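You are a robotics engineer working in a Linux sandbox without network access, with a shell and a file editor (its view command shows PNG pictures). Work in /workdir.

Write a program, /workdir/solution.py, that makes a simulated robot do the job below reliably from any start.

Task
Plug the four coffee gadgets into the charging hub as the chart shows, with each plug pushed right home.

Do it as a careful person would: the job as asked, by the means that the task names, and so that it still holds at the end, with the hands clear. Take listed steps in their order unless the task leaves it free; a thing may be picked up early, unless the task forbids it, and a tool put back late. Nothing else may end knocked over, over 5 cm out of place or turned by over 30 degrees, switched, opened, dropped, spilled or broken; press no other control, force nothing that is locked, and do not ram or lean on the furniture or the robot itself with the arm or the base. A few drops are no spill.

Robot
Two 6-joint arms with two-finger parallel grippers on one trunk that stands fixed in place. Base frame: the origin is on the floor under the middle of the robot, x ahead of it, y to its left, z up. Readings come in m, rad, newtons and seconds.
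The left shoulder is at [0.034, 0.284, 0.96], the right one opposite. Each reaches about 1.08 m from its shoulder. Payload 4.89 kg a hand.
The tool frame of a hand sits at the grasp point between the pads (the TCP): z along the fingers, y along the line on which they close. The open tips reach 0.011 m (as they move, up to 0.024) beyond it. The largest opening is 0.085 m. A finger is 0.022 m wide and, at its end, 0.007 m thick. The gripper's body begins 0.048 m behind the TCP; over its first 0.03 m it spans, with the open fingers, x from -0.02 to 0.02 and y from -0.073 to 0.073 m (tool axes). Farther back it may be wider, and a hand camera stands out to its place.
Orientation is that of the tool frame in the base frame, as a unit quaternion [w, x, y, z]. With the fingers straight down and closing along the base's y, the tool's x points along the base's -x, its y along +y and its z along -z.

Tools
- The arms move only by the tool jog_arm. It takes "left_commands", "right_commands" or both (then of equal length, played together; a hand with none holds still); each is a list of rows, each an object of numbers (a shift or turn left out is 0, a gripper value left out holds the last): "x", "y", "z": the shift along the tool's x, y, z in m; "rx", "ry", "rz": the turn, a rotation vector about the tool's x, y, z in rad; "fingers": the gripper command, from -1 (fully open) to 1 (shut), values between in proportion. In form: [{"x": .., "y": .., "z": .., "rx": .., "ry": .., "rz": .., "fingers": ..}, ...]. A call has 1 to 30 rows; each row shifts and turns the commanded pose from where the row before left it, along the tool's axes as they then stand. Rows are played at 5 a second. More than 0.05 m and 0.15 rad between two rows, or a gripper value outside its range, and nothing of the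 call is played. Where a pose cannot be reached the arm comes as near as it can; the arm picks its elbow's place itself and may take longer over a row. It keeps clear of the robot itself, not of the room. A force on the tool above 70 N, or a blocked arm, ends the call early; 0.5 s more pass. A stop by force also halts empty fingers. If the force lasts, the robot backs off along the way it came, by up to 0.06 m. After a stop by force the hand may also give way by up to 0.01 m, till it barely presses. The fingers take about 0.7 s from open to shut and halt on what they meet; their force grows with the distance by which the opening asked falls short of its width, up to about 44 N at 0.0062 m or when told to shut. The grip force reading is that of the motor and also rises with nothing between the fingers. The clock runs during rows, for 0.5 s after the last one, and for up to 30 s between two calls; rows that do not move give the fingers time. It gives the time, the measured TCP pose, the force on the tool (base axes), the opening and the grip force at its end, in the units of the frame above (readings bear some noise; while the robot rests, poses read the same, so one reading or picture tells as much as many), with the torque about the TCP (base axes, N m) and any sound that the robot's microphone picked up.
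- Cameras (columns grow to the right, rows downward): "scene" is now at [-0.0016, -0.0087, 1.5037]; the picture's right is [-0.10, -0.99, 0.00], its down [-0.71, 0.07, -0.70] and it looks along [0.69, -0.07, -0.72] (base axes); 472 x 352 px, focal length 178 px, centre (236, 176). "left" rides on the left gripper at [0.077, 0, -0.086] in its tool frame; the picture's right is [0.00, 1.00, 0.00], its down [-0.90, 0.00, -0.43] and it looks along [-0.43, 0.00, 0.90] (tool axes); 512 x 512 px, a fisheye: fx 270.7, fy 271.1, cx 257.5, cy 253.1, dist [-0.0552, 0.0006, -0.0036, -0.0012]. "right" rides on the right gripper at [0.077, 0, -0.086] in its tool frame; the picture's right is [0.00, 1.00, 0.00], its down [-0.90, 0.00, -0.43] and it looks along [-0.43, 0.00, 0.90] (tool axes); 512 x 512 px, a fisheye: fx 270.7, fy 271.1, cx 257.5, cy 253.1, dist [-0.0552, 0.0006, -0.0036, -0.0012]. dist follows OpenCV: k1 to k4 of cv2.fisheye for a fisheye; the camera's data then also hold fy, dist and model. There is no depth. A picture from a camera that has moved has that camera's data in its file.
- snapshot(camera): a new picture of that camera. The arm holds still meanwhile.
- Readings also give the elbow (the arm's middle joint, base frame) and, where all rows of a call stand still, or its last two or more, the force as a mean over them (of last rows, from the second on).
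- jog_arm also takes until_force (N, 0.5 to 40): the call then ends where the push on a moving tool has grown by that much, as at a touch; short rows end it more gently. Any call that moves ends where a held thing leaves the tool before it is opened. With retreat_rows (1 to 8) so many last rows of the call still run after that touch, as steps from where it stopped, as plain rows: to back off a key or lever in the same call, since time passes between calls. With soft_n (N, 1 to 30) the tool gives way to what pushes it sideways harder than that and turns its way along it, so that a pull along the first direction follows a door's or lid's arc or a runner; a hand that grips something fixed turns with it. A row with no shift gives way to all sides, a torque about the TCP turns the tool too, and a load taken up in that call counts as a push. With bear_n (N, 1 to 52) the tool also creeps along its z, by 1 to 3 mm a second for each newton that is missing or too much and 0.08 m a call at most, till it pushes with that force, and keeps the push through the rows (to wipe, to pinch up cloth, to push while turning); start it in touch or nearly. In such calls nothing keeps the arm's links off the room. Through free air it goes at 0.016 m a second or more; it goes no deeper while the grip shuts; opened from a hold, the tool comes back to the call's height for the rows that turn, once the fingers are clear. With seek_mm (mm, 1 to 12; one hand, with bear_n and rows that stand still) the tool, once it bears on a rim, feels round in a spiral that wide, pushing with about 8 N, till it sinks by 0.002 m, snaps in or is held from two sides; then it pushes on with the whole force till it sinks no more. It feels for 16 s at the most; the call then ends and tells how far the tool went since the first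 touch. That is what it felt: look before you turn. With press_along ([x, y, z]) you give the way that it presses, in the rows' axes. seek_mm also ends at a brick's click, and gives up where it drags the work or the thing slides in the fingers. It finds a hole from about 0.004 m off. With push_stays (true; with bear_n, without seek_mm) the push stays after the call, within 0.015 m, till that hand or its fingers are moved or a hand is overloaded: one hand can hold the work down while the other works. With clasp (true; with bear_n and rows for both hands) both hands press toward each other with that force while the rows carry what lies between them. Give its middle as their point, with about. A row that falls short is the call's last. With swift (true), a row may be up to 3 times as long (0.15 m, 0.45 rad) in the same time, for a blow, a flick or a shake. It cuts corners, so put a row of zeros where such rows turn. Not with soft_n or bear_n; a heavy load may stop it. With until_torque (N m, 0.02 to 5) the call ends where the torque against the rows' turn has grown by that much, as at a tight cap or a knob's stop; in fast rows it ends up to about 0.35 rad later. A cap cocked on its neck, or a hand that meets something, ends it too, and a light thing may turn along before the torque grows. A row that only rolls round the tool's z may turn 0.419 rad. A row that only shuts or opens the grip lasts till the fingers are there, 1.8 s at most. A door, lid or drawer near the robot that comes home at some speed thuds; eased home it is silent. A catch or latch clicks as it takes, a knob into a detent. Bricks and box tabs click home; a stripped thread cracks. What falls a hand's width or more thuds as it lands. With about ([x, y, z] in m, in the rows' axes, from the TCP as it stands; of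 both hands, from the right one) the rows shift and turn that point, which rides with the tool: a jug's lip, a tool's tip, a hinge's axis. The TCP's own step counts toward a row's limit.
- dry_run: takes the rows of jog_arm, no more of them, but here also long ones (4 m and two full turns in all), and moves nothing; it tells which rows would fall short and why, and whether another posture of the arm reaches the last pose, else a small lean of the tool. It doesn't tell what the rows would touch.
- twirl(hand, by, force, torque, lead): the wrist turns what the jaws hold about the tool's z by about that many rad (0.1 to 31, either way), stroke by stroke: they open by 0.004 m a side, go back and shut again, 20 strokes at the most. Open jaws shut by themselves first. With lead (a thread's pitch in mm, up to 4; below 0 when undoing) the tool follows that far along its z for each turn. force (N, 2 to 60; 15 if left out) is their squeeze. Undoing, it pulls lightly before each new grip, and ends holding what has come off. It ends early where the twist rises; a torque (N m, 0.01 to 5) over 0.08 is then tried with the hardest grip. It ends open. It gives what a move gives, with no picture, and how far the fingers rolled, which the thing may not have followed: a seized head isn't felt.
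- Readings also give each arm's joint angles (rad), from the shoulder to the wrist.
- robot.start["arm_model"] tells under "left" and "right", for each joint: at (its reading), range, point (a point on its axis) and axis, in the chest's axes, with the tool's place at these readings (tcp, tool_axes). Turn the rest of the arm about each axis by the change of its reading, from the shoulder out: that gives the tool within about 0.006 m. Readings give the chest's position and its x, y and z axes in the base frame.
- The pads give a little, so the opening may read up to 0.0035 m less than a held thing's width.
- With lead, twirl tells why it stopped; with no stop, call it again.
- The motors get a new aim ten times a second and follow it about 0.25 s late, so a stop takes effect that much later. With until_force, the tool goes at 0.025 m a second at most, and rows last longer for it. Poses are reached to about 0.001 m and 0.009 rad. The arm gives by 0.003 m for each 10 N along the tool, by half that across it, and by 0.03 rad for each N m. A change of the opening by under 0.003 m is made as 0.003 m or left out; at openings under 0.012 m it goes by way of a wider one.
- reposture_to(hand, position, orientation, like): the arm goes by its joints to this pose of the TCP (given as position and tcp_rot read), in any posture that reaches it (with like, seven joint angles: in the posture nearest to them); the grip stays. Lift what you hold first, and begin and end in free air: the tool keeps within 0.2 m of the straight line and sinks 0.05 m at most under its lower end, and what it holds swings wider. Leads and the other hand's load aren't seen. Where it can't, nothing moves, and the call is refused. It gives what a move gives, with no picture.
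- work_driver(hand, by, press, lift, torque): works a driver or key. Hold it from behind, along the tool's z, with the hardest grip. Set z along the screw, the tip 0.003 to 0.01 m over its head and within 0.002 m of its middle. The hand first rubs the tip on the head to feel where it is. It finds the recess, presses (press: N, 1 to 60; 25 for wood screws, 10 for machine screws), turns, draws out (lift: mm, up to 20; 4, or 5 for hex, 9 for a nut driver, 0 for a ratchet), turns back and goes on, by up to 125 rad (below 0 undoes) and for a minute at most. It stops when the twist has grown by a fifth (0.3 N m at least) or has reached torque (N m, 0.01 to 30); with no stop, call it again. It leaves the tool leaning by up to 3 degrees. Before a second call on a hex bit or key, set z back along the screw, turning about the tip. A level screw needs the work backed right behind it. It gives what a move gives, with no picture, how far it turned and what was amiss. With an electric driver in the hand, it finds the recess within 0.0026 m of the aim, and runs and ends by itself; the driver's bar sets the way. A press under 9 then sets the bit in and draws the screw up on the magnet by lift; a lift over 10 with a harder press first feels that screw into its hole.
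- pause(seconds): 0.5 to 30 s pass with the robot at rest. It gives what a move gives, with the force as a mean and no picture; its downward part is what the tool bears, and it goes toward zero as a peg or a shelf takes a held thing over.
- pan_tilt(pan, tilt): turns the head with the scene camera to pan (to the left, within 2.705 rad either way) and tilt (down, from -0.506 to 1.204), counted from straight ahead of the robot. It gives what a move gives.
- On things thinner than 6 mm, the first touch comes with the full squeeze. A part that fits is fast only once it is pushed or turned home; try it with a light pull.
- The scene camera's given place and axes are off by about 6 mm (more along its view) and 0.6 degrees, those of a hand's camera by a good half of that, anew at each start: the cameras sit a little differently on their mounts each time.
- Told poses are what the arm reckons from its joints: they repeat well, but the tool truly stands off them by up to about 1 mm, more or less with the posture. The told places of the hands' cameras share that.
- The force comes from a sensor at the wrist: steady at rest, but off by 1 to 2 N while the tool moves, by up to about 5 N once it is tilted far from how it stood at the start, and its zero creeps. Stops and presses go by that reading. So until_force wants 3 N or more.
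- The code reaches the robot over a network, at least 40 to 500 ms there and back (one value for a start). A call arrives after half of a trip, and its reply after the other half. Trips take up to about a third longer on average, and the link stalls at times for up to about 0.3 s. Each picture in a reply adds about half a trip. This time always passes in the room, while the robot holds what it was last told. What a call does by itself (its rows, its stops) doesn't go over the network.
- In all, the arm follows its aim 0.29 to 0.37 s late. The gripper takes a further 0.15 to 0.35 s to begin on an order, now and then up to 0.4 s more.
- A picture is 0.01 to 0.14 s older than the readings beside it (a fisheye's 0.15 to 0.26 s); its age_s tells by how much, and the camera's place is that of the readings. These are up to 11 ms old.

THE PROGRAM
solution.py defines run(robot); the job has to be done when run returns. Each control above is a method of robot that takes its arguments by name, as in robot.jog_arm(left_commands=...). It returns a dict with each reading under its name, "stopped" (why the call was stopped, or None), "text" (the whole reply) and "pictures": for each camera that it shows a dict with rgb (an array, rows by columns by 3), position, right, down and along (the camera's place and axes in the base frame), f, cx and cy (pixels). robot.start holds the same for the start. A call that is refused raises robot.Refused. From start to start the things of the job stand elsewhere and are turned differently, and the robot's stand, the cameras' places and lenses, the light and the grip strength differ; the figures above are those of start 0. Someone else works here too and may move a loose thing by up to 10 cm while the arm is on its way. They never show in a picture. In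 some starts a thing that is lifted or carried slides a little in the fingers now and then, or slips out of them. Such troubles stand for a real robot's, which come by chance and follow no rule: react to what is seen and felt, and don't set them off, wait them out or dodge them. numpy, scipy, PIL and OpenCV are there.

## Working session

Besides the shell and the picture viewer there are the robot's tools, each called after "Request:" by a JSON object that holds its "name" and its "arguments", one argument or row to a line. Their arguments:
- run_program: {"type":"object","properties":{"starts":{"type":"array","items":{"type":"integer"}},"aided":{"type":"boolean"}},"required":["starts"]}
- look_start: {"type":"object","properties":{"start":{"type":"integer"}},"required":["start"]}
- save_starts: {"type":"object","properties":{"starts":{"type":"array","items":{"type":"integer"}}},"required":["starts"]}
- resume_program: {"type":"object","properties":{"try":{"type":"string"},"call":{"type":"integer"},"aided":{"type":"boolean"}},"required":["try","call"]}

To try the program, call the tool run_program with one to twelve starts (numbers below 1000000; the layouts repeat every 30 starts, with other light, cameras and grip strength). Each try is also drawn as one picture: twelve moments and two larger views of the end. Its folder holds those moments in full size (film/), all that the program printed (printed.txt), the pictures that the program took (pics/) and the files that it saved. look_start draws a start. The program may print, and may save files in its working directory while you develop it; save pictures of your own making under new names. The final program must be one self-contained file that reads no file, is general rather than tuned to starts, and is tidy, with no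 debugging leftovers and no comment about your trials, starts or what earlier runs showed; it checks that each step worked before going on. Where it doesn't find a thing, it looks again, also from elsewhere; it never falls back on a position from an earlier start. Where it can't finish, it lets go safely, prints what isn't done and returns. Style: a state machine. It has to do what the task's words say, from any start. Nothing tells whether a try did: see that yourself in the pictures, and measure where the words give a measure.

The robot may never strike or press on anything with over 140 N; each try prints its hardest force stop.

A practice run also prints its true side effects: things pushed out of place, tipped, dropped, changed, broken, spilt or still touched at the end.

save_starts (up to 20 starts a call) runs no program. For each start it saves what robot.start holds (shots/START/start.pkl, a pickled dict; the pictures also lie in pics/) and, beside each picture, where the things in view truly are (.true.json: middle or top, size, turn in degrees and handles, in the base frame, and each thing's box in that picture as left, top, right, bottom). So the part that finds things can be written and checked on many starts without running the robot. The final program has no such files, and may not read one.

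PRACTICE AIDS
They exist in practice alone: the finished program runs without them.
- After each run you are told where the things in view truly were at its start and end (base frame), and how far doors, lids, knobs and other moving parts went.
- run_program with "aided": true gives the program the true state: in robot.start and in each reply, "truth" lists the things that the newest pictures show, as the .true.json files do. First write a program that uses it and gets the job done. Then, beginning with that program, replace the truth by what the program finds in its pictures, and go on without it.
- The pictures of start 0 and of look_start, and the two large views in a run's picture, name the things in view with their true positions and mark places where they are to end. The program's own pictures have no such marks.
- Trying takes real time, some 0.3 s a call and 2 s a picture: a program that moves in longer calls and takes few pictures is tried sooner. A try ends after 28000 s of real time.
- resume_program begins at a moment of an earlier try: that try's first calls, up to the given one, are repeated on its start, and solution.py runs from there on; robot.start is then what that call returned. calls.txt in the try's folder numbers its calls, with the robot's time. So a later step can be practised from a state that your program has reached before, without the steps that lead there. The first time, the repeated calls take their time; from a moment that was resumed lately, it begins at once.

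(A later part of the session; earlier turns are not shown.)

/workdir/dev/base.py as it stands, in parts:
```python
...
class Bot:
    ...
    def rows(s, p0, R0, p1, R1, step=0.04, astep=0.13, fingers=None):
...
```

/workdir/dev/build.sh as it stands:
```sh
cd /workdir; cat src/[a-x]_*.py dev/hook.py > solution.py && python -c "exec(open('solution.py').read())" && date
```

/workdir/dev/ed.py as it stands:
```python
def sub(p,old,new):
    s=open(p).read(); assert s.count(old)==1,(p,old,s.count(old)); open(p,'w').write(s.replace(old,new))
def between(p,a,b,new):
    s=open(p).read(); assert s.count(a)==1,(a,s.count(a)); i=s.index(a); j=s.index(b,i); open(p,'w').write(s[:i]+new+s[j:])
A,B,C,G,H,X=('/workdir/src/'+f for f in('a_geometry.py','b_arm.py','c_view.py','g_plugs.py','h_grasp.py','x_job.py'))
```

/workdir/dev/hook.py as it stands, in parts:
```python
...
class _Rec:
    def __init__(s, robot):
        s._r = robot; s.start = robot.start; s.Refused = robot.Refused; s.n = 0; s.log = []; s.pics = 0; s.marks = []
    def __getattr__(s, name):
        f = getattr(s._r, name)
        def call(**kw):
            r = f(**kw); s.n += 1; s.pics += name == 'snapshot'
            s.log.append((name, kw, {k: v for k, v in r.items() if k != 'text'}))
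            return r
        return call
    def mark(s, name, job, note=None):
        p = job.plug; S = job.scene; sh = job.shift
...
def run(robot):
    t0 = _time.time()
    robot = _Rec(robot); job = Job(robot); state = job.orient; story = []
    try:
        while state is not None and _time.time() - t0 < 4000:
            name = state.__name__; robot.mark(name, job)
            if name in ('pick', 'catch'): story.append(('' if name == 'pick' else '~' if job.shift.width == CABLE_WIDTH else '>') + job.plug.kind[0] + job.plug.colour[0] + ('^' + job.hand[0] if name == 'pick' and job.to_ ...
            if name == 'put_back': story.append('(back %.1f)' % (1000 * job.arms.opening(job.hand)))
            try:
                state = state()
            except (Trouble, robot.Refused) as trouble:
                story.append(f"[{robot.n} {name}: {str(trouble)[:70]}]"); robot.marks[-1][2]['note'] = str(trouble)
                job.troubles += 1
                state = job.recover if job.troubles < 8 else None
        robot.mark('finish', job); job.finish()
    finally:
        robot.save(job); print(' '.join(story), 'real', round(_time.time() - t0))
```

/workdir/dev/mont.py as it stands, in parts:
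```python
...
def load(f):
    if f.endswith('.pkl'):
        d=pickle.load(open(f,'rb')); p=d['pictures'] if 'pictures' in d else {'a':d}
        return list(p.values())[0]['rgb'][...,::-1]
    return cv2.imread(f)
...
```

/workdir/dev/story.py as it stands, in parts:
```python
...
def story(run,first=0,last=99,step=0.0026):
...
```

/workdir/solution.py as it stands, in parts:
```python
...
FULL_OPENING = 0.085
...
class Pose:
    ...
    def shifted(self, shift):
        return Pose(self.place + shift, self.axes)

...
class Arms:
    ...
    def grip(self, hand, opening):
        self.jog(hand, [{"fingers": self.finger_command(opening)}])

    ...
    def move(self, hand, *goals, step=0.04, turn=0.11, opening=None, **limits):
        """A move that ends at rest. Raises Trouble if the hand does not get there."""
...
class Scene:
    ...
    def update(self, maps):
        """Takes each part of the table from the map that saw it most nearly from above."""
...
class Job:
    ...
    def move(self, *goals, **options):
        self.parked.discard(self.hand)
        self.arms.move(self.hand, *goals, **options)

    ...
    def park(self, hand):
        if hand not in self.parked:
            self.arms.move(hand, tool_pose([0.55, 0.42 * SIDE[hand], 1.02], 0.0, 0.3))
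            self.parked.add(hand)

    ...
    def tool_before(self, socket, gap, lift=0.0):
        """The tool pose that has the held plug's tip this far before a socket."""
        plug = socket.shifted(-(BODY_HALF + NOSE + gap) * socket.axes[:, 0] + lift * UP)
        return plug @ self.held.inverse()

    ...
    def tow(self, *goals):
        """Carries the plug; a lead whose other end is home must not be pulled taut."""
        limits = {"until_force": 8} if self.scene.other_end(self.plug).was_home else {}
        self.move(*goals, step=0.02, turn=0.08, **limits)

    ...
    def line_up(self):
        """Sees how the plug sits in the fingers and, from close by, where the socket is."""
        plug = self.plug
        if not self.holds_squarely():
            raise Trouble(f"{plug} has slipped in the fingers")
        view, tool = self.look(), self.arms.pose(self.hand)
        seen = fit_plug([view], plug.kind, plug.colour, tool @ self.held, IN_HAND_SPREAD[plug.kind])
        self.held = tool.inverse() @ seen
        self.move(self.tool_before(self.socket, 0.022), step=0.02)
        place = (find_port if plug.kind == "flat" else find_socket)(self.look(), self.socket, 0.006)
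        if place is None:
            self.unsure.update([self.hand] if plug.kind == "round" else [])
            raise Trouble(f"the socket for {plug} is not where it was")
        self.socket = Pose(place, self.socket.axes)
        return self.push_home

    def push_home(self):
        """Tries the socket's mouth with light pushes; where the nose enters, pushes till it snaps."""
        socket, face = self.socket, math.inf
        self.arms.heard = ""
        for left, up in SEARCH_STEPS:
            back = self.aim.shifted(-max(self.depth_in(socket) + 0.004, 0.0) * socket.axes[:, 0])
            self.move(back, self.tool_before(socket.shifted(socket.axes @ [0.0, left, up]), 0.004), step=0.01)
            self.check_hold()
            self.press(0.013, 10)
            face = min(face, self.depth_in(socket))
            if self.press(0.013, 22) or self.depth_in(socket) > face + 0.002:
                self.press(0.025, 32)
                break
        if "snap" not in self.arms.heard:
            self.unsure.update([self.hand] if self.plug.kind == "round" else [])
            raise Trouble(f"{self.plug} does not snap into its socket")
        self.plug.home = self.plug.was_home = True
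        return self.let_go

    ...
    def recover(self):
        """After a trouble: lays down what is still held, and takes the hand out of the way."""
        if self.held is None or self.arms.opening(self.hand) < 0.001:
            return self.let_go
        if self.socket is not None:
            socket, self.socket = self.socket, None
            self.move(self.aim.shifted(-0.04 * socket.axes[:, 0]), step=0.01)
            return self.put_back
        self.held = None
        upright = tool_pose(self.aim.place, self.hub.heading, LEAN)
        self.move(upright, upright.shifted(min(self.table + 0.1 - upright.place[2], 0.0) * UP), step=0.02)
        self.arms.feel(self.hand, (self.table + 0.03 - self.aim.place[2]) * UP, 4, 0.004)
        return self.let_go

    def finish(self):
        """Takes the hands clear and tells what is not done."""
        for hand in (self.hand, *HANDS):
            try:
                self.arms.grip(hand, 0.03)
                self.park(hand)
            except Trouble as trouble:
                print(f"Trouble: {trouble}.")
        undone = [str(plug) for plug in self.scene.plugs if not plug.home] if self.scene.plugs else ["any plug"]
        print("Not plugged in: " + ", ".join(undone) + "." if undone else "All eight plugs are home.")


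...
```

Request:
{"name": "run_program", "arguments": {
  "starts": [162,136,138,142,144,145,149,123,143,137,139,148]
}}

```text
start 162: the program ran to its end; ended at 882 s after 356 calls; force stops 0; side effects: none; picture: runs/022_start162/film.png
truly, at the start (base frame, m): white lead middle [0.678, -0.026, 0.742]; flat white plug middle [0.789, 0.025, 0.745], turned -84.0 degrees; round white plug middle [0.797, -0.055, 0.746], turned -84.0 degrees; blue lead middle [0.664, 0.36, 0.743]; flat blue plug middle [0.777, 0.416, 0.745], turned -83.0 degrees; round blue plug middle [0.774, 0.332, 0.746], turned -76.0 degrees; red lead middle [0.602, -0.308, 0.74]; flat red plug middle [0.72, -0.279, 0.745], turned -95.0 degrees; round red plug middle [0.713, -0.359, 0.746], turned -95.0 degrees; green lead middle [0.695, 0.187, 0.744]; flat green plug middle [0.821, 0.196, 0.745], turned -100.0 degrees; round green plug middle [0.798, 0.122, 0.746], turned -107.0 degrees; bean grinder middle [0.915, -0.351, 0.861], turned -95.0 degrees; mug warmer middle [0.906, -0.198, 0.787], turned -88.0 degrees; coffee scale middle [0.902, 0.18, 0.787], turned -89.0 degrees
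truly, at the end (base frame, m): white lead middle [0.747, 0.226, 0.769]; flat white plug middle [0.851, 0.066, 0.785], turned -90.0 degrees; round white plug middle [0.852, 0.331, 0.783], turned 90.0 degrees; blue lead middle [0.737, 0.096, 0.76]; flat blue plug middle [0.851, 0.022, 0.784], turned 90.0 degrees; round blue plug middle [0.852, 0.179, 0.783], turned 90.0 degrees; red lead middle [0.737, -0.107, 0.756]; flat red plug middle [0.851, -0.022, 0.785], turned -90.0 degrees; round red plug middle [0.852, -0.199, 0.783], turned -90.0 degrees; green lead middle [0.744, -0.204, 0.757]; flat green plug middle [0.851, -0.066, 0.785], turned -90.0 degrees; bean grinder middle [0.923, -0.35, 0.861], turned -90.0 degrees; milk frother middle [0.923, 0.331, 0.885], turned -90.0 degrees
All eight plugs are home.
fw^l fr rr fg rg fb rb fw rw real 1795

start 136: the program ran to its end; ended at 718 s after 354 calls; force stops 0; side effects: none; picture: runs/022_start136/film.png
truly, at the start (base frame, m): white lead middle [0.658, -0.208, 0.742]; flat white plug middle [0.78, -0.192, 0.745], turned -102.0 degrees; round white plug middle [0.764, -0.271, 0.746], turned -102.0 degrees; blue lead middle [0.607, 0.103, 0.741]; flat blue plug middle [0.681, 0.2, 0.745], turned -56.0 degrees; round blue plug middle [0.726, 0.134, 0.746], turned -56.0 degrees; red lead middle [0.686, -0.375, 0.742]; flat red plug middle [0.804, -0.402, 0.745], turned -122.0 degrees; round red plug middle [0.762, -0.47, 0.746], turned -122.0 degrees; green lead middle [0.689, 0.045, 0.744]; flat green plug middle [0.816, 0.096, 0.745], turned -85.0 degrees; round green plug middle [0.823, 0.017, 0.746], turned -85.0 degrees; milk frother middle [0.92, 0.233, 0.885], turned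 -85.0 degrees; coffee scale middle [0.918, 0.093, 0.788], turned -94.0 degrees; bean grinder middle [0.902, -0.44, 0.861], turned -77.0 degrees; mug warmer middle [0.919, -0.294, 0.787], turned -89.0 degrees
truly, at the end (base frame, m): white lead middle [0.747, 0.126, 0.769]; flat white plug middle [0.851, -0.034, 0.785], turned -90.0 degrees; round white plug middle [0.852, 0.233, 0.783], turned 91.0 degrees; blue lead middle [0.738, 0.03, 0.774]; flat blue plug middle [0.851, -0.078, 0.785], turned -90.0 degrees; round blue plug middle [0.852, 0.092, 0.783], turned 90.0 degrees; red lead middle [0.736, -0.206, 0.758]; flat red plug middle [0.851, -0.122, 0.785], turned -90.0 degrees; round red plug middle [0.852, -0.295, 0.783], turned -89.0 degrees; green lead middle [0.734, -0.305, 0.759]; flat green plug middle [0.851, -0.166, 0.785], turned -90.0 degrees; round green plug middle [0.852, -0.444, 0.783], turned -90.0 degrees; bean grinder middle [0.923, -0.444, 0.861], turned -90.0 degrees
All eight plugs are home.
fw^l fr rr fg rg fb rb fw rw real 1731

start 138: the program ran to its end; ended at 803 s after 352 calls; force stops 0; side effects: none; picture: runs/022_start138/film.png
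truly, at the start (base frame, m): white lead middle [0.674, -0.097, 0.743]; flat white plug middle [0.774, -0.026, 0.745], turned -73.0 degrees; round white plug middle [0.798, -0.104, 0.746], turned -75.0 degrees; blue lead middle [0.665, 0.272, 0.742]; flat blue plug middle [0.786, 0.288, 0.745], turned -101.0 degrees; round blue plug middle [0.77, 0.21, 0.746], turned -101.0 degrees; red lead middle [0.577, -0.233, 0.736]; flat red plug middle [0.697, -0.254, 0.745], turned -119.0 degrees; round red plug middle [0.659, -0.324, 0.746], turned -118.0 degrees; green lead middle [0.632, 0.078, 0.742]; flat green plug middle [0.741, 0.13, 0.745], turned -82.0 degrees; round green plug middle [0.749, 0.049, 0.746], turned -81.0 degrees; milk frother middle [0.911, 0.342, 0.885], turned -88.0 degrees
truly, at the end (base frame, m): white lead middle [0.748, 0.23, 0.769]; flat white plug middle [0.851, 0.066, 0.785], turned -90.0 degrees; round white plug middle [0.852, 0.341, 0.783], turned 90.0 degrees; blue lead middle [0.738, 0.135, 0.774]; flat blue plug middle [0.851, 0.022, 0.785], turned -90.0 degrees; round blue plug middle [0.852, 0.199, 0.783], turned 90.0 degrees; red lead middle [0.737, -0.11, 0.756]; flat red plug middle [0.851, -0.022, 0.785], turned -90.0 degrees; round red plug middle [0.852, -0.204, 0.783], turned -90.0 degrees; green lead middle [0.744, -0.204, 0.757]; flat green plug middle [0.851, -0.066, 0.785], turned -90.0 degrees; bean grinder middle [0.923, -0.348, 0.861], turned -90.0 degrees; milk frother middle [0.923, 0.341, 0.885], turned -90.0 degrees
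All eight plugs are home.
fw^l fr rr fg rg fb rb fw rw real 1721

start 142: the program ran to its end; ended at 736 s after 353 calls; force stops 0; side effects: none; picture: runs/022_start142/film.png
truly, at the start (base frame, m): white lead middle [0.624, -0.082, 0.742]; flat white plug middle [0.743, -0.06, 0.745], turned -99.0 degrees; round white plug middle [0.732, -0.139, 0.746], turned -99.0 degrees; blue lead middle [0.607, 0.352, 0.741]; flat blue plug middle [0.727, 0.372, 0.745], turned -99.0 degrees; round blue plug middle [0.715, 0.294, 0.746], turned -99.0 degrees; red lead middle [0.558, -0.262, 0.727]; flat red plug middle [0.675, -0.245, 0.746], turned -102.0 degrees; round red plug middle [0.661, -0.322, 0.746], turned -100.0 degrees; green lead middle [0.679, 0.099, 0.742]; flat green plug middle [0.783, 0.161, 0.745], turned -78.0 degrees; round green plug middle [0.8, 0.083, 0.746], turned -78.0 degrees; bean grinder middle [0.901, -0.338, 0.861], turned -103.0 degrees; mug warmer middle [0.916, -0.198, 0.787], turned -84.0 degrees; milk frother middle [0.918, 0.333, 0.885], turned -85.0 degrees; coffee scale middle [0.922, 0.2, 0.788], turned -90.0 degrees
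truly, at the end (base frame, m): white lead middle [0.747, 0.227, 0.769]; flat white plug middle [0.851, 0.066, 0.785], turned -90.0 degrees; round white plug middle [0.852, 0.333, 0.783], turned 90.0 degrees; blue lead middle [0.738, 0.136, 0.774]; flat blue plug middle [0.851, 0.022, 0.785], turned -90.0 degrees; round blue plug middle [0.852, 0.2, 0.783], turned 90.0 degrees; red lead middle [0.737, -0.107, 0.757]; flat red plug middle [0.851, -0.022, 0.785], turned -90.0 degrees; round red plug middle [0.852, -0.198, 0.783], turned -90.0 degrees; green lead middle [0.742, -0.197, 0.757]; flat green plug middle [0.851, -0.066, 0.785], turned -90.0 degrees; bean grinder middle [0.923, -0.334, 0.861], turned -90.0 degrees; milk frother middle [0.923, 0.333, 0.885], turned -90.0 degrees
All eight plugs are home.
fw^l fr rr fg rg fb rb fw rw real 1783

start 144: the program ran to its end; ended at 763 s after 353 calls; force stops 0; side effects: none; picture: runs/022_start144/film.png
truly, at the start (base frame, m): white lead middle [0.668, -0.155, 0.743]; flat white plug middle [0.796, -0.124, 0.745], turned -92.0 degrees; round white plug middle [0.775, -0.217, 0.746], turned -102.0 degrees; blue lead middle [0.684, 0.214, 0.743]; flat blue plug middle [0.783, 0.277, 0.745], turned -75.0 degrees; round blue plug middle [0.81, 0.209, 0.746], turned -77.0 degrees; red lead middle [0.688, -0.31, 0.742]; flat red plug middle [0.81, -0.303, 0.745], turned -106.0 degrees; round red plug middle [0.788, -0.38, 0.746], turned -106.0 degrees; green lead middle [0.647, 0.062, 0.743]; flat green plug middle [0.766, 0.089, 0.746], turned -102.0 degrees; round green plug middle [0.756, 0.008, 0.746], turned -96.0 degrees; milk frother middle [0.916, 0.358, 0.885], turned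 -89.0 degrees; coffee scale middle [0.905, 0.203, 0.788], turned -80.0 degrees
truly, at the end (base frame, m): white lead middle [0.75, 0.237, 0.767]; flat white plug middle [0.851, 0.066, 0.785], turned -90.0 degrees; round white plug middle [0.852, 0.358, 0.783], turned 91.0 degrees; blue lead middle [0.738, 0.136, 0.774]; flat blue plug middle [0.851, 0.022, 0.785], turned -90.0 degrees; round blue plug middle [0.852, 0.202, 0.783], turned 90.0 degrees; red lead middle [0.737, -0.102, 0.757]; flat red plug middle [0.851, -0.022, 0.785], turned -90.0 degrees; round red plug middle [0.852, -0.188, 0.783], turned -90.0 degrees; green lead middle [0.746, -0.21, 0.757]; flat green plug middle [0.851, -0.066, 0.785], turned -90.0 degrees; bean grinder middle [0.923, -0.361, 0.861], turned -90.0 degrees; milk frother middle [0.923, 0.358, 0.885], turned -90.0 degrees
All eight plugs are home.
fg^r fb rb fw rw fr rr fg rg real 1689

start 145: the program ran to its end; ended at 743 s after 350 calls; force stops 0; side effects: none; picture: runs/022_start145/film.png
truly, at the start (base frame, m): white lead middle [0.665, -0.069, 0.742]; flat white plug middle [0.781, -0.107, 0.745], turned -127.0 degrees; round white plug middle [0.733, -0.171, 0.746], turned -127.0 degrees; blue lead middle [0.646, 0.208, 0.742]; flat blue plug middle [0.752, 0.269, 0.745], turned -79.0 degrees; round blue plug middle [0.767, 0.19, 0.746], turned -79.0 degrees; red lead middle [0.63, -0.357, 0.742]; flat red plug middle [0.75, -0.331, 0.745], turned -97.0 degrees; round red plug middle [0.74, -0.41, 0.746], turned -97.0 degrees; green lead middle [0.676, 0.022, 0.744]; flat green plug middle [0.787, 0.071, 0.745], turned -84.0 degrees; round green plug middle [0.796, -0.007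, 0.746], turned -88.0 degrees; bean grinder middle [0.911, -0.431, 0.861], turned -85.0 degrees; mug warmer middle [0.901, -0.289, 0.787], turned -85.0 degrees
truly, at the end (base frame, m): white lead middle [0.75, 0.136, 0.767]; flat white plug middle [0.851, -0.034, 0.785], turned -90.0 degrees; round white plug middle [0.852, 0.252, 0.783], turned 90.0 degrees; blue lead middle [0.738, 0.036, 0.773]; flat blue plug middle [0.851, -0.078, 0.785], turned -90.0 degrees; round blue plug middle [0.852, 0.101, 0.783], turned 90.0 degrees; red lead middle [0.737, -0.201, 0.757]; flat red plug middle [0.851, -0.122, 0.785], turned -90.0 degrees; round red plug middle [0.852, -0.285, 0.783], turned -90.0 degrees; green lead middle [0.742, -0.298, 0.757]; flat green plug middle [0.851, -0.166, 0.785], turned -90.0 degrees; round green plug middle [0.852, -0.433, 0.783], turned -89.0 degrees; bean grinder middle [0.923, -0.432, 0.861], turned -90.0 degrees
All eight plugs are home.
fw^l fr rr fg rg fb rb fw rw real 1781

start 149: the program ran to its end; ended at 745 s after 355 calls; force stops 0; side effects: none; picture: runs/022_start149/film.png
truly, at the start (base frame, m): white lead middle [0.682, -0.155, 0.742]; flat white plug middle [0.772, -0.073, 0.745], turned -67.0 degrees; round white plug middle [0.804, -0.146, 0.746], turned -67.0 degrees; blue lead middle [0.6, 0.319, 0.74]; flat blue plug middle [0.707, 0.377, 0.745], turned -81.0 degrees; round blue plug middle [0.72, 0.299, 0.746], turned -81.0 degrees; red lead middle [0.652, -0.202, 0.743]; flat red plug middle [0.772, -0.228, 0.746], turned -122.0 degrees; round red plug middle [0.731, -0.296, 0.746], turned -121.0 degrees; green lead middle [0.674, 0.134, 0.742]; flat green plug middle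 [0.796, 0.141, 0.745], turned -106.0 degrees; round green plug middle [0.774, 0.064, 0.746], turned -106.0 degrees; bean grinder middle [0.908, -0.348, 0.861], turned -89.0 degrees; milk frother middle [0.914, 0.329, 0.885], turned -91.0 degrees; coffee scale middle [0.922, 0.2, 0.788], turned -90.0 degrees; mug warmer middle [0.913, -0.181, 0.787], turned -81.0 degrees
truly, at the end (base frame, m): white lead middle [0.746, 0.225, 0.769]; flat white plug middle [0.851, 0.066, 0.785], turned -90.0 degrees; round white plug middle [0.852, 0.33, 0.782], turned 90.0 degrees; blue lead middle [0.738, 0.135, 0.774]; flat blue plug middle [0.851, 0.022, 0.785], turned -90.0 degrees; round blue plug middle [0.852, 0.2, 0.783], turned 90.0 degrees; red lead middle [0.737, -0.099, 0.757]; flat red plug middle [0.851, -0.022, 0.785], turned -90.0 degrees; round red plug middle [0.852, -0.181, 0.783], turned -90.0 degrees; green lead middle [0.744, -0.204, 0.757]; flat green plug middle [0.851, -0.066, 0.785], turned -90.0 degrees; bean grinder middle [0.923, -0.349, 0.861], turned -90.0 degrees; milk frother middle [0.923, 0.33, 0.885], turned -90.0 degrees
All eight plugs are home.
fw^l fr rr fg rg fb rb fw rw real 1672

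start 123: the program ran to its end; ended at 869 s after 352 calls; force stops 0; side effects: none; picture: runs/022_start123/film.png
truly, at the start (base frame, m): white lead middle [0.679, 0.003, 0.742]; flat white plug middle [0.794, 0.044, 0.745], turned -89.0 degrees; round white plug middle [0.795, -0.036, 0.746], turned -89.0 degrees; blue lead middle [0.559, 0.328, 0.725]; flat blue plug middle [0.671, 0.355, 0.746], turned -96.0 degrees; round blue plug middle [0.67, 0.264, 0.746], turned -105.0 degrees; red lead middle [0.597, -0.29, 0.74]; flat red plug middle [0.676, -0.197, 0.745], turned -59.0 degrees; round red plug middle [0.717, -0.265, 0.746], turned -59.0 degrees; green lead middle [0.643, 0.244, 0.743]; flat green plug middle [0.765, 0.251, 0.745], turned -107.0 degrees; round green plug middle [0.742, 0.174, 0.746], turned -107.0 degrees
truly, at the end (base frame, m): white lead middle [0.746, 0.324, 0.771]; flat white plug middle [0.851, 0.166, 0.785], turned -90.0 degrees; round white plug middle [0.852, 0.45, 0.783], turned 90.0 degrees; blue lead middle [0.749, 0.258, 0.772]; flat blue plug middle [0.851, 0.122, 0.785], turned -90.0 degrees; round blue plug middle [0.852, 0.314, 0.783], turned 90.0 degrees; red lead middle [0.737, -0.002, 0.757]; flat red plug middle [0.851, 0.078, 0.785], turned -90.0 degrees; round red plug middle [0.852, -0.088, 0.783], turned -90.0 degrees; green lead middle [0.744, -0.107, 0.757]; flat green plug middle [0.851, 0.034, 0.785], turned -90.0 degrees; round green plug middle [0.852, -0.254, 0.783], turned -90.0 degrees; milk frother middle [0.923, 0.45, 0.885], turned -90.0 degrees; bean grinder middle [0.923, -0.254, 0.861], turned -90.0 degrees
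All eight plugs are home.
fw^l fr rr fg rg fb rb fw rw real 1813

start 143: the program ran to its end; ended at 836 s after 377 calls; force stops 0; side effects: none; picture: runs/022_start143/film.png
truly, at the start (base frame, m): white lead middle [0.698, 0.135, 0.742]; flat white plug middle [0.819, 0.118, 0.745], turned -117.0 degrees; round white plug middle [0.783, 0.047, 0.746], turned -117.0 degrees; blue lead middle [0.642, 0.306, 0.743]; flat blue plug middle [0.74, 0.377, 0.745], turned -74.0 degrees; round blue plug middle [0.763, 0.301, 0.746], turned -73.0 degrees; red lead middle [0.589, -0.131, 0.738]; flat red plug middle [0.71, -0.14, 0.745], turned -113.0 degrees; round red plug middle [0.678, -0.213, 0.746], turned -113.0 degrees; green lead middle [0.687, 0.233, 0.743]; flat green plug middle [0.809, 0.241, 0.745], turned -105.0 degrees; round green plug middle [0.788, 0.164, 0.746], turned -105.0 degrees; bean grinder middle [0.891, -0.229, 0.86], turned -86.0 degrees; mug warmer middle [0.906, -0.09, 0.787], turned -92.0 degrees; milk frother middle [0.912, 0.443, 0.885], turned -101.0 degrees; coffee scale middle [0.893, 0.298, 0.787], turned -89.0 degrees
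truly, at the end (base frame, m): white lead middle [0.748, 0.332, 0.768]; flat white plug middle [0.851, 0.166, 0.785], turned -90.0 degrees; round white plug middle [0.852, 0.444, 0.783], turned 90.0 degrees; blue lead middle [0.738, 0.233, 0.774]; flat blue plug middle [0.851, 0.122, 0.785], turned -90.0 degrees; round blue plug middle [0.852, 0.297, 0.783], turned 91.0 degrees; red lead middle [0.737, -0.003, 0.757]; flat red plug middle [0.851, 0.078, 0.785], turned -90.0 degrees; round red plug middle [0.852, -0.089, 0.783], turned -90.0 degrees; green lead middle [0.742, -0.096, 0.756]; flat green plug middle [0.851, 0.034, 0.785], turned -90.0 degrees; round green plug middle [0.852, -0.232, 0.782], turned -89.0 degrees; milk frother middle [0.923, 0.444, 0.885], turned -90.0 degrees
All eight plugs are home.
fw^l fr rr ~fg fg rg fb rb fw rw real 1779

start 137: the program ran to its end; ended at 806 s after 356 calls; force stops 0; side effects: none; picture: runs/022_start137/film.png
truly, at the start (base frame, m): white lead middle [0.652, -0.024, 0.744]; flat white plug middle [0.776, -0.029, 0.746], turned -108.0 degrees; round white plug middle [0.746, -0.102, 0.746], turned -112.0 degrees; blue lead middle [0.602, 0.355, 0.74]; flat blue plug middle [0.723, 0.368, 0.745], turned -103.0 degrees; round blue plug middle [0.705, 0.29, 0.746], turned -103.0 degrees; red lead middle [0.635, -0.254, 0.742]; flat red plug middle [0.741, -0.195, 0.745], turned -80.0 degrees; round red plug middle [0.755, -0.273, 0.746], turned -80.0 degrees; green lead middle [0.691, 0.095, 0.742]; flat green plug middle [0.783, 0.175, 0.745], turned -68.0 degrees; round green plug middle [0.813, 0.101, 0.746], turned -68.0 degrees
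truly, at the end (base frame, m): white lead middle [0.745, 0.272, 0.771]; flat white plug middle [0.851, 0.116, 0.785], turned -90.0 degrees; round white plug middle [0.852, 0.395, 0.783], turned 90.0 degrees; blue lead middle [0.749, 0.207, 0.772]; flat blue plug middle [0.851, 0.072, 0.785], turned -90.0 degrees; round blue plug middle [0.852, 0.262, 0.783], turned 90.0 degrees; red lead middle [0.737, -0.057, 0.756]; flat red plug middle [0.851, 0.028, 0.785], turned -90.0 degrees; round red plug middle [0.852, -0.148, 0.782], turned -90.0 degrees; green lead middle [0.742, -0.146, 0.757]; flat green plug middle [0.851, -0.016, 0.785], turned -90.0 degrees; round green plug middle [0.852, -0.281, 0.783], turned -90.0 degrees; milk frother middle [0.923, 0.395, 0.885], turned -90.0 degrees; bean grinder middle [0.923, -0.281, 0.861], turned -90.0 degrees
All eight plugs are home.
fg^r fb rb fw rw fr rr fg rg real 1747

start 139: the program ran to its end; ended at 882 s after 392 calls; force stops 0; side effects: none; picture: runs/022_start139/film.png
truly, at the start (base frame, m): white lead middle [0.63, 0.009, 0.742]; flat white plug middle [0.748, -0.022, 0.746], turned -123.0 degrees; round white plug middle [0.705, -0.088, 0.746], turned -121.0 degrees; blue lead middle [0.598, 0.309, 0.739]; flat blue plug middle [0.703, 0.37, 0.745], turned -79.0 degrees; round blue plug middle [0.718, 0.292, 0.746], turned -79.0 degrees; red lead middle [0.626, -0.263, 0.742]; flat red plug middle [0.748, -0.268, 0.745], turned -112.0 degrees; round red plug middle [0.719, -0.343, 0.746], turned -112.0 degrees; green lead middle [0.658, 0.029, 0.743]; flat green plug middle [0.744, 0.109, 0.745], turned -70.0 degrees; round green plug middle [0.784, 0.036, 0.746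], turned -66.0 degrees; bean grinder middle [0.885, -0.349, 0.86], turned -89.0 degrees; mug warmer middle [0.922, -0.2, 0.787], turned -90.0 degrees
truly, at the end (base frame, m): white lead middle [0.75, 0.235, 0.767]; flat white plug middle [0.851, 0.066, 0.785], turned -90.0 degrees; round white plug middle [0.852, 0.351, 0.783], turned 90.0 degrees; blue lead middle [0.738, 0.132, 0.774]; flat blue plug middle [0.851, 0.022, 0.785], turned -90.0 degrees; round blue plug middle [0.852, 0.196, 0.783], turned 91.0 degrees; red lead middle [0.737, -0.107, 0.756]; flat red plug middle [0.851, -0.022, 0.785], turned -90.0 degrees; round red plug middle [0.852, -0.2, 0.782], turned -90.0 degrees; green lead middle [0.744, -0.205, 0.756]; flat green plug middle [0.851, -0.066, 0.785], turned -90.0 degrees; bean grinder middle [0.923, -0.348, 0.861], turned -90.0 degrees; milk frother middle [0.923, 0.351, 0.885], turned -90.0 degrees
All eight plugs are home.
fg^r fw^l fb rb fw rw fr rr fg rg real 1870

start 148: the program ran to its end; ended at 943 s after 379 calls; force stops 0; side effects: none; picture: runs/022_start148/film.png
truly, at the start (base frame, m): white lead middle [0.637, -0.087, 0.743]; flat white plug middle [0.722, -0.001, 0.746], turned -64.0 degrees; round white plug middle [0.761, -0.076, 0.746], turned -66.0 degrees; blue lead middle [0.635, 0.348, 0.742]; flat blue plug middle [0.755, 0.328, 0.745], turned -118.0 degrees; round blue plug middle [0.717, 0.258, 0.746], turned -118.0 degrees; red lead middle [0.597, -0.325, 0.74]; flat red plug middle [0.701, -0.261, 0.745], turned -78.0 degrees; round red plug middle [0.718, -0.339, 0.746], turned -78.0 degrees; green lead middle [0.704, 0.069, 0.742]; flat green plug middle [0.81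, 0.129, 0.745], turned -79.0 degrees; round green plug middle [0.825, 0.051, 0.746], turned -79.0 degrees; bean grinder middle [0.92, -0.343, 0.861], turned -93.0 degrees; milk frother middle [0.911, 0.353, 0.885], turned -94.0 degrees; mug warmer middle [0.906, -0.202, 0.787], turned -92.0 degrees; coffee scale middle [0.911, 0.197, 0.788], turned -96.0 degrees
truly, at the end (base frame, m): white lead middle [0.75, 0.236, 0.768]; flat white plug middle [0.851, 0.066, 0.785], turned -90.0 degrees; round white plug middle [0.852, 0.354, 0.783], turned 90.0 degrees; blue lead middle [0.738, 0.133, 0.775]; flat blue plug middle [0.851, 0.022, 0.785], turned -90.0 degrees; round blue plug middle [0.852, 0.197, 0.783], turned 90.0 degrees; red lead middle [0.737, -0.108, 0.757]; flat red plug middle [0.851, -0.022, 0.785], turned -90.0 degrees; round red plug middle [0.852, -0.201, 0.783], turned -90.0 degrees; green lead middle [0.743, -0.202, 0.758]; flat green plug middle [0.851, -0.066, 0.785], turned -90.0 degrees; bean grinder middle [0.923, -0.342, 0.861], turned -90.0 degrees; milk frother middle [0.923, 0.354, 0.885], turned -90.0 degrees
All eight plugs are home.
fg^r fw^l fb rb fw rw fr rr fg rg real 1983
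```

```bash
cd /workdir && cat > dev/moved.py <<'E'
exec(open('/workdir/dev/ld.py').read())
import os
D=[]
for pre in sys.argv[1:]:
    for d in sorted(glob.glob(f'/workdir/runs/{pre}_*')):
        if not os.path.exists(d+'/cal.pkl'): continue
        cal,marks=pickle.load(open(d+'/cal.pkl','rb'))
        for m,n in zip(marks,marks[1:]):
            if m[1]=='pick' and m[2]['lies'] is not None and n[2]['lies'] is not None:
                e=np.linalg.norm(m[2]['lies'][0]-n[2]['lies'][0]); D.append(e)
                if e>0.004 or m[2]['note']: print(os.path.basename(d),m[0],m[2]['plug'],round(e*1000,1),m[2]['note'])
print(len(D),np.percentile(D,[50,90,99,100])*1000)
E
python dev/moved.py 016 017 018 019 020 021 022; ls runs/022_start139 runs/022_start139/film
```

```text
016_start0 436 ('flat', 'blue') 0.0 the flat blue plug is not where it was
016_start2 180 ('flat', 'white') 9.9 the fingers do not hold the flat white plug
016_start20 171 ('flat', 'green') 10.3 the fingers do not hold the flat green plug
016_start20 232 ('flat', 'green') 8.5 the fingers do not hold the flat green plug
016_start24 126 ('round', 'white') 0.0 the round white plug is not where it was
016_start24 297 ('flat', 'white') 5.0 the fingers do not hold the flat white plug
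016_start9 225 ('flat', 'white') 6.7 the fingers do not hold the flat white plug
016_start9 275 ('flat', 'white') 8.5 the fingers do not hold the flat white plug
016_start9 311 ('flat', 'white') 7.5 None
018_start64 272 ('flat', 'white') 0.4 the fingers do not hold the flat white plug
018_start71 326 ('round', 'white') 5.7 None
018_start71 385 ('round', 'white') 9.7 None
018_start79 318 ('round', 'red') 6.0 None
018_start79 360 ('round', 'red') 5.7 None
018_start83 373 ('flat', 'blue') 8.5 None
018_start83 476 ('flat', 'blue') 9.1 None
018_start83 495 ('flat', 'blue') 9.0 None
018_start87 451 ('round', 'blue') 8.9 something is under the fingers
018_start87 568 ('round', 'blue') 22.4 the left hand fell short of its goal
021_start132 182 ('flat', 'green') 2.4 the right hand fell short of its goal
591 [ 1.02  2.56  8.94 22.39]
runs/022_start139:
cal.pkl
calls.txt
film
film.png
log.pkl
pics
printed.txt
solution.py

runs/022_start139/film:
00_0s.png
01_37s.png
02_65s.png
03_105s.png
04_151s.png
05_189s.png
06_275s.png
07_352s.png
08_488s.png
09_683s.png
10_764s.png
11_882s.png
```

View /workdir/runs/022_start139/film.png

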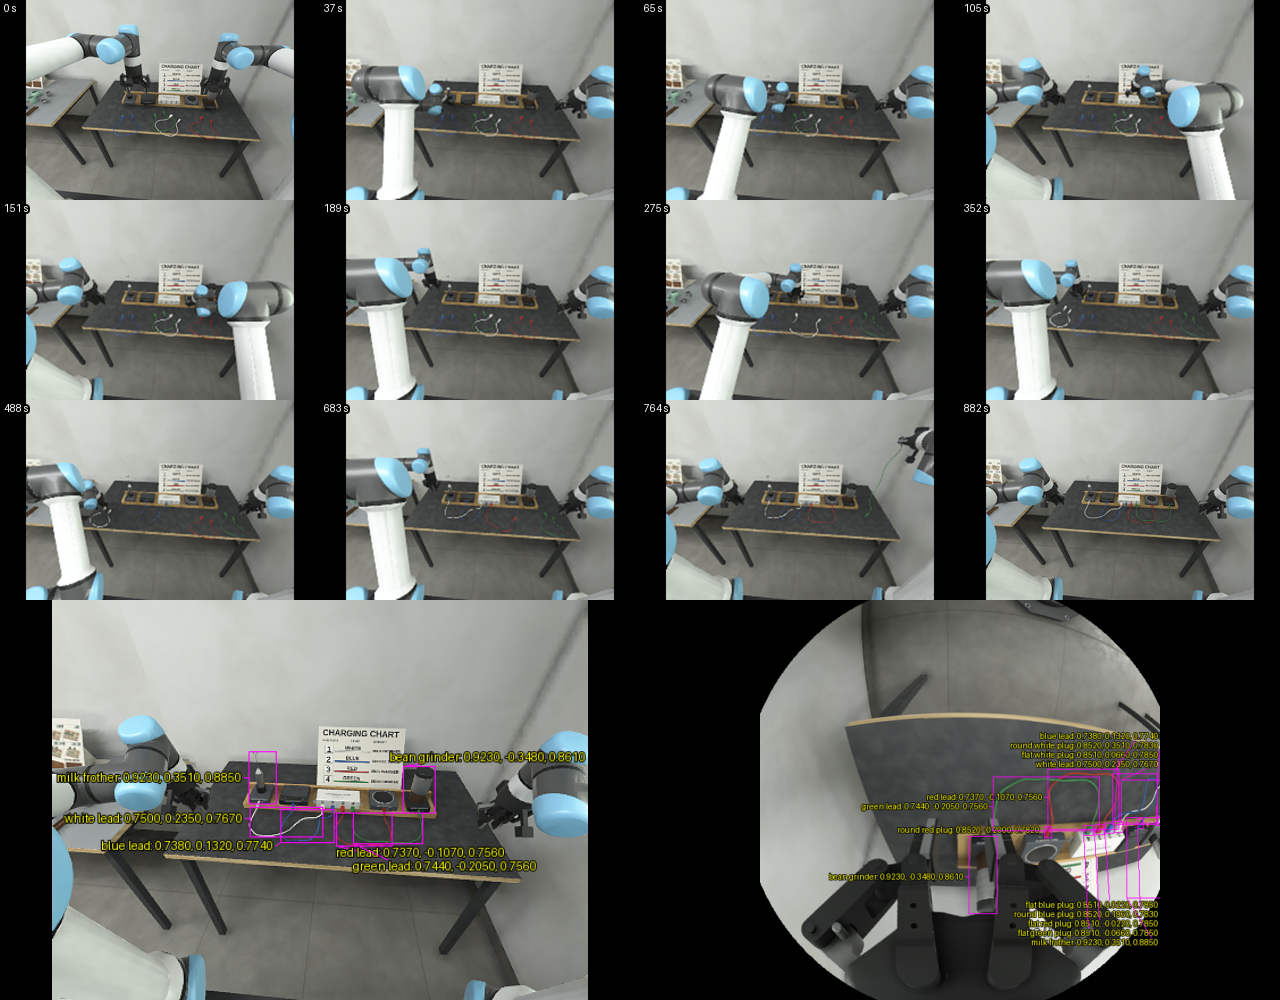

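```bash
cd /workdir && python - <<'E'
exec(open('dev/ed.py').read())
sub(X,"""        self.move(self.tool_before(self.socket, 0.022), step=0.02)
""","""        self.tow(self.tool_before(self.socket, 0.022))
""")
sub(X,"""            self.unsure.update([self.hand] if plug.kind == "round" else [])
""","")
sub(X,"""            self.unsure.update([self.hand] if self.plug.kind == "round" else [])
""","")
sub(X,"""        if self.socket is not None:
            socket, self.socket = self.socket, None
""","""        if self.socket is not None:
            if self.plug.kind == "round":
                self.unsure.add(self.hand)
            socket, self.socket = self.socket, None
""")
sub(X,"""                self.park(hand)
            except Trouble as trouble:
""","""                self.park(hand)
                self.arms.grip(hand, FULL_OPENING)
            except (Trouble, self.arms.robot.Refused) as trouble:
""")
h=open('dev/hook.py').read()
h=h.replace("""        def call(**kw):
            r = f(**kw); s.n += 1; s.pics += name == 'snapshot'
            s.log.append((name, kw, {k: v for k, v in r.items() if k != 'text'}))
            return r
        return call
""","""        def plain(**kw):
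            r = f(**kw); s.n += 1; s.pics += name == 'snapshot'
            s.log.append((name, kw, {k: v for k, v in r.items() if k != 'text'}))
            return r
        def call(**kw):
            if name == 'jog_arm' and s.drop_in is not None:
                key = next(k for k in kw if k.endswith('_commands')); rows = kw[key]
                if len(rows) <= s.drop_in: s.drop_in -= len(rows)
                else:
                    k = max(s.drop_in, 1); s.drop_in = None
                    plain(**{**kw, key: rows[:k]}); plain(**{key: [{'fingers': 0.2}]}); s._r.pause(seconds=1.0); r = dict(plain(**{key: [{'fingers': 1.0}]}))
                    r['stopped'] = 'TEST z%.2f left the tool' % (r[key.split('_')[0] + '_position'][2] - 0.74)
                    return r
            return plain(**kw)
        return call
""").replace("s.marks = []\n","s.marks = []; s.drop_in = None\n")
h=h.replace("""story = []
""","""story = []
    rng = np.random.default_rng(int(np.asarray(robot.start['pictures']['scene']['rgb'], float).sum()) % 100000)
    drops = set(rng.choice(9, 2, replace=False).tolist()); carried = 0; fooled = rng.random() < 0.6
""").replace("""            try:
                state = state()
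""","""            if name in ('lift_clear', 'carry'):
                if carried in drops: robot.drop_in = int(rng.integers(4, 75) if name == 'lift_clear' else rng.integers(3, 14))
                carried += 1
            if name in ('line_up', 'let_go'): robot.drop_in = None
            if name == 'survey' and fooled:
                fooled = False; k = int(rng.integers(4)); d = rng.choice([-0.05, -0.02, 0.02, 0.05]); g = job.scene.plugs[2 * k].gadget
                g.socket = g.socket.shifted([0, d, 0]); story.append(f'<fool {k} {d}>')
            try:
                state = state()
""").replace("< 4000","< 5000").replace("troubles < 8","troubles < 12").replace("str(trouble)[:70]","str(trouble)[-44:]")
open('dev/hook_stress.py','w').write(h)
E
cat src/[a-x]_*.py dev/hook_stress.py > solution.py && python -c "exec(open('solution.py').read())"
```

```text
(no output)
```

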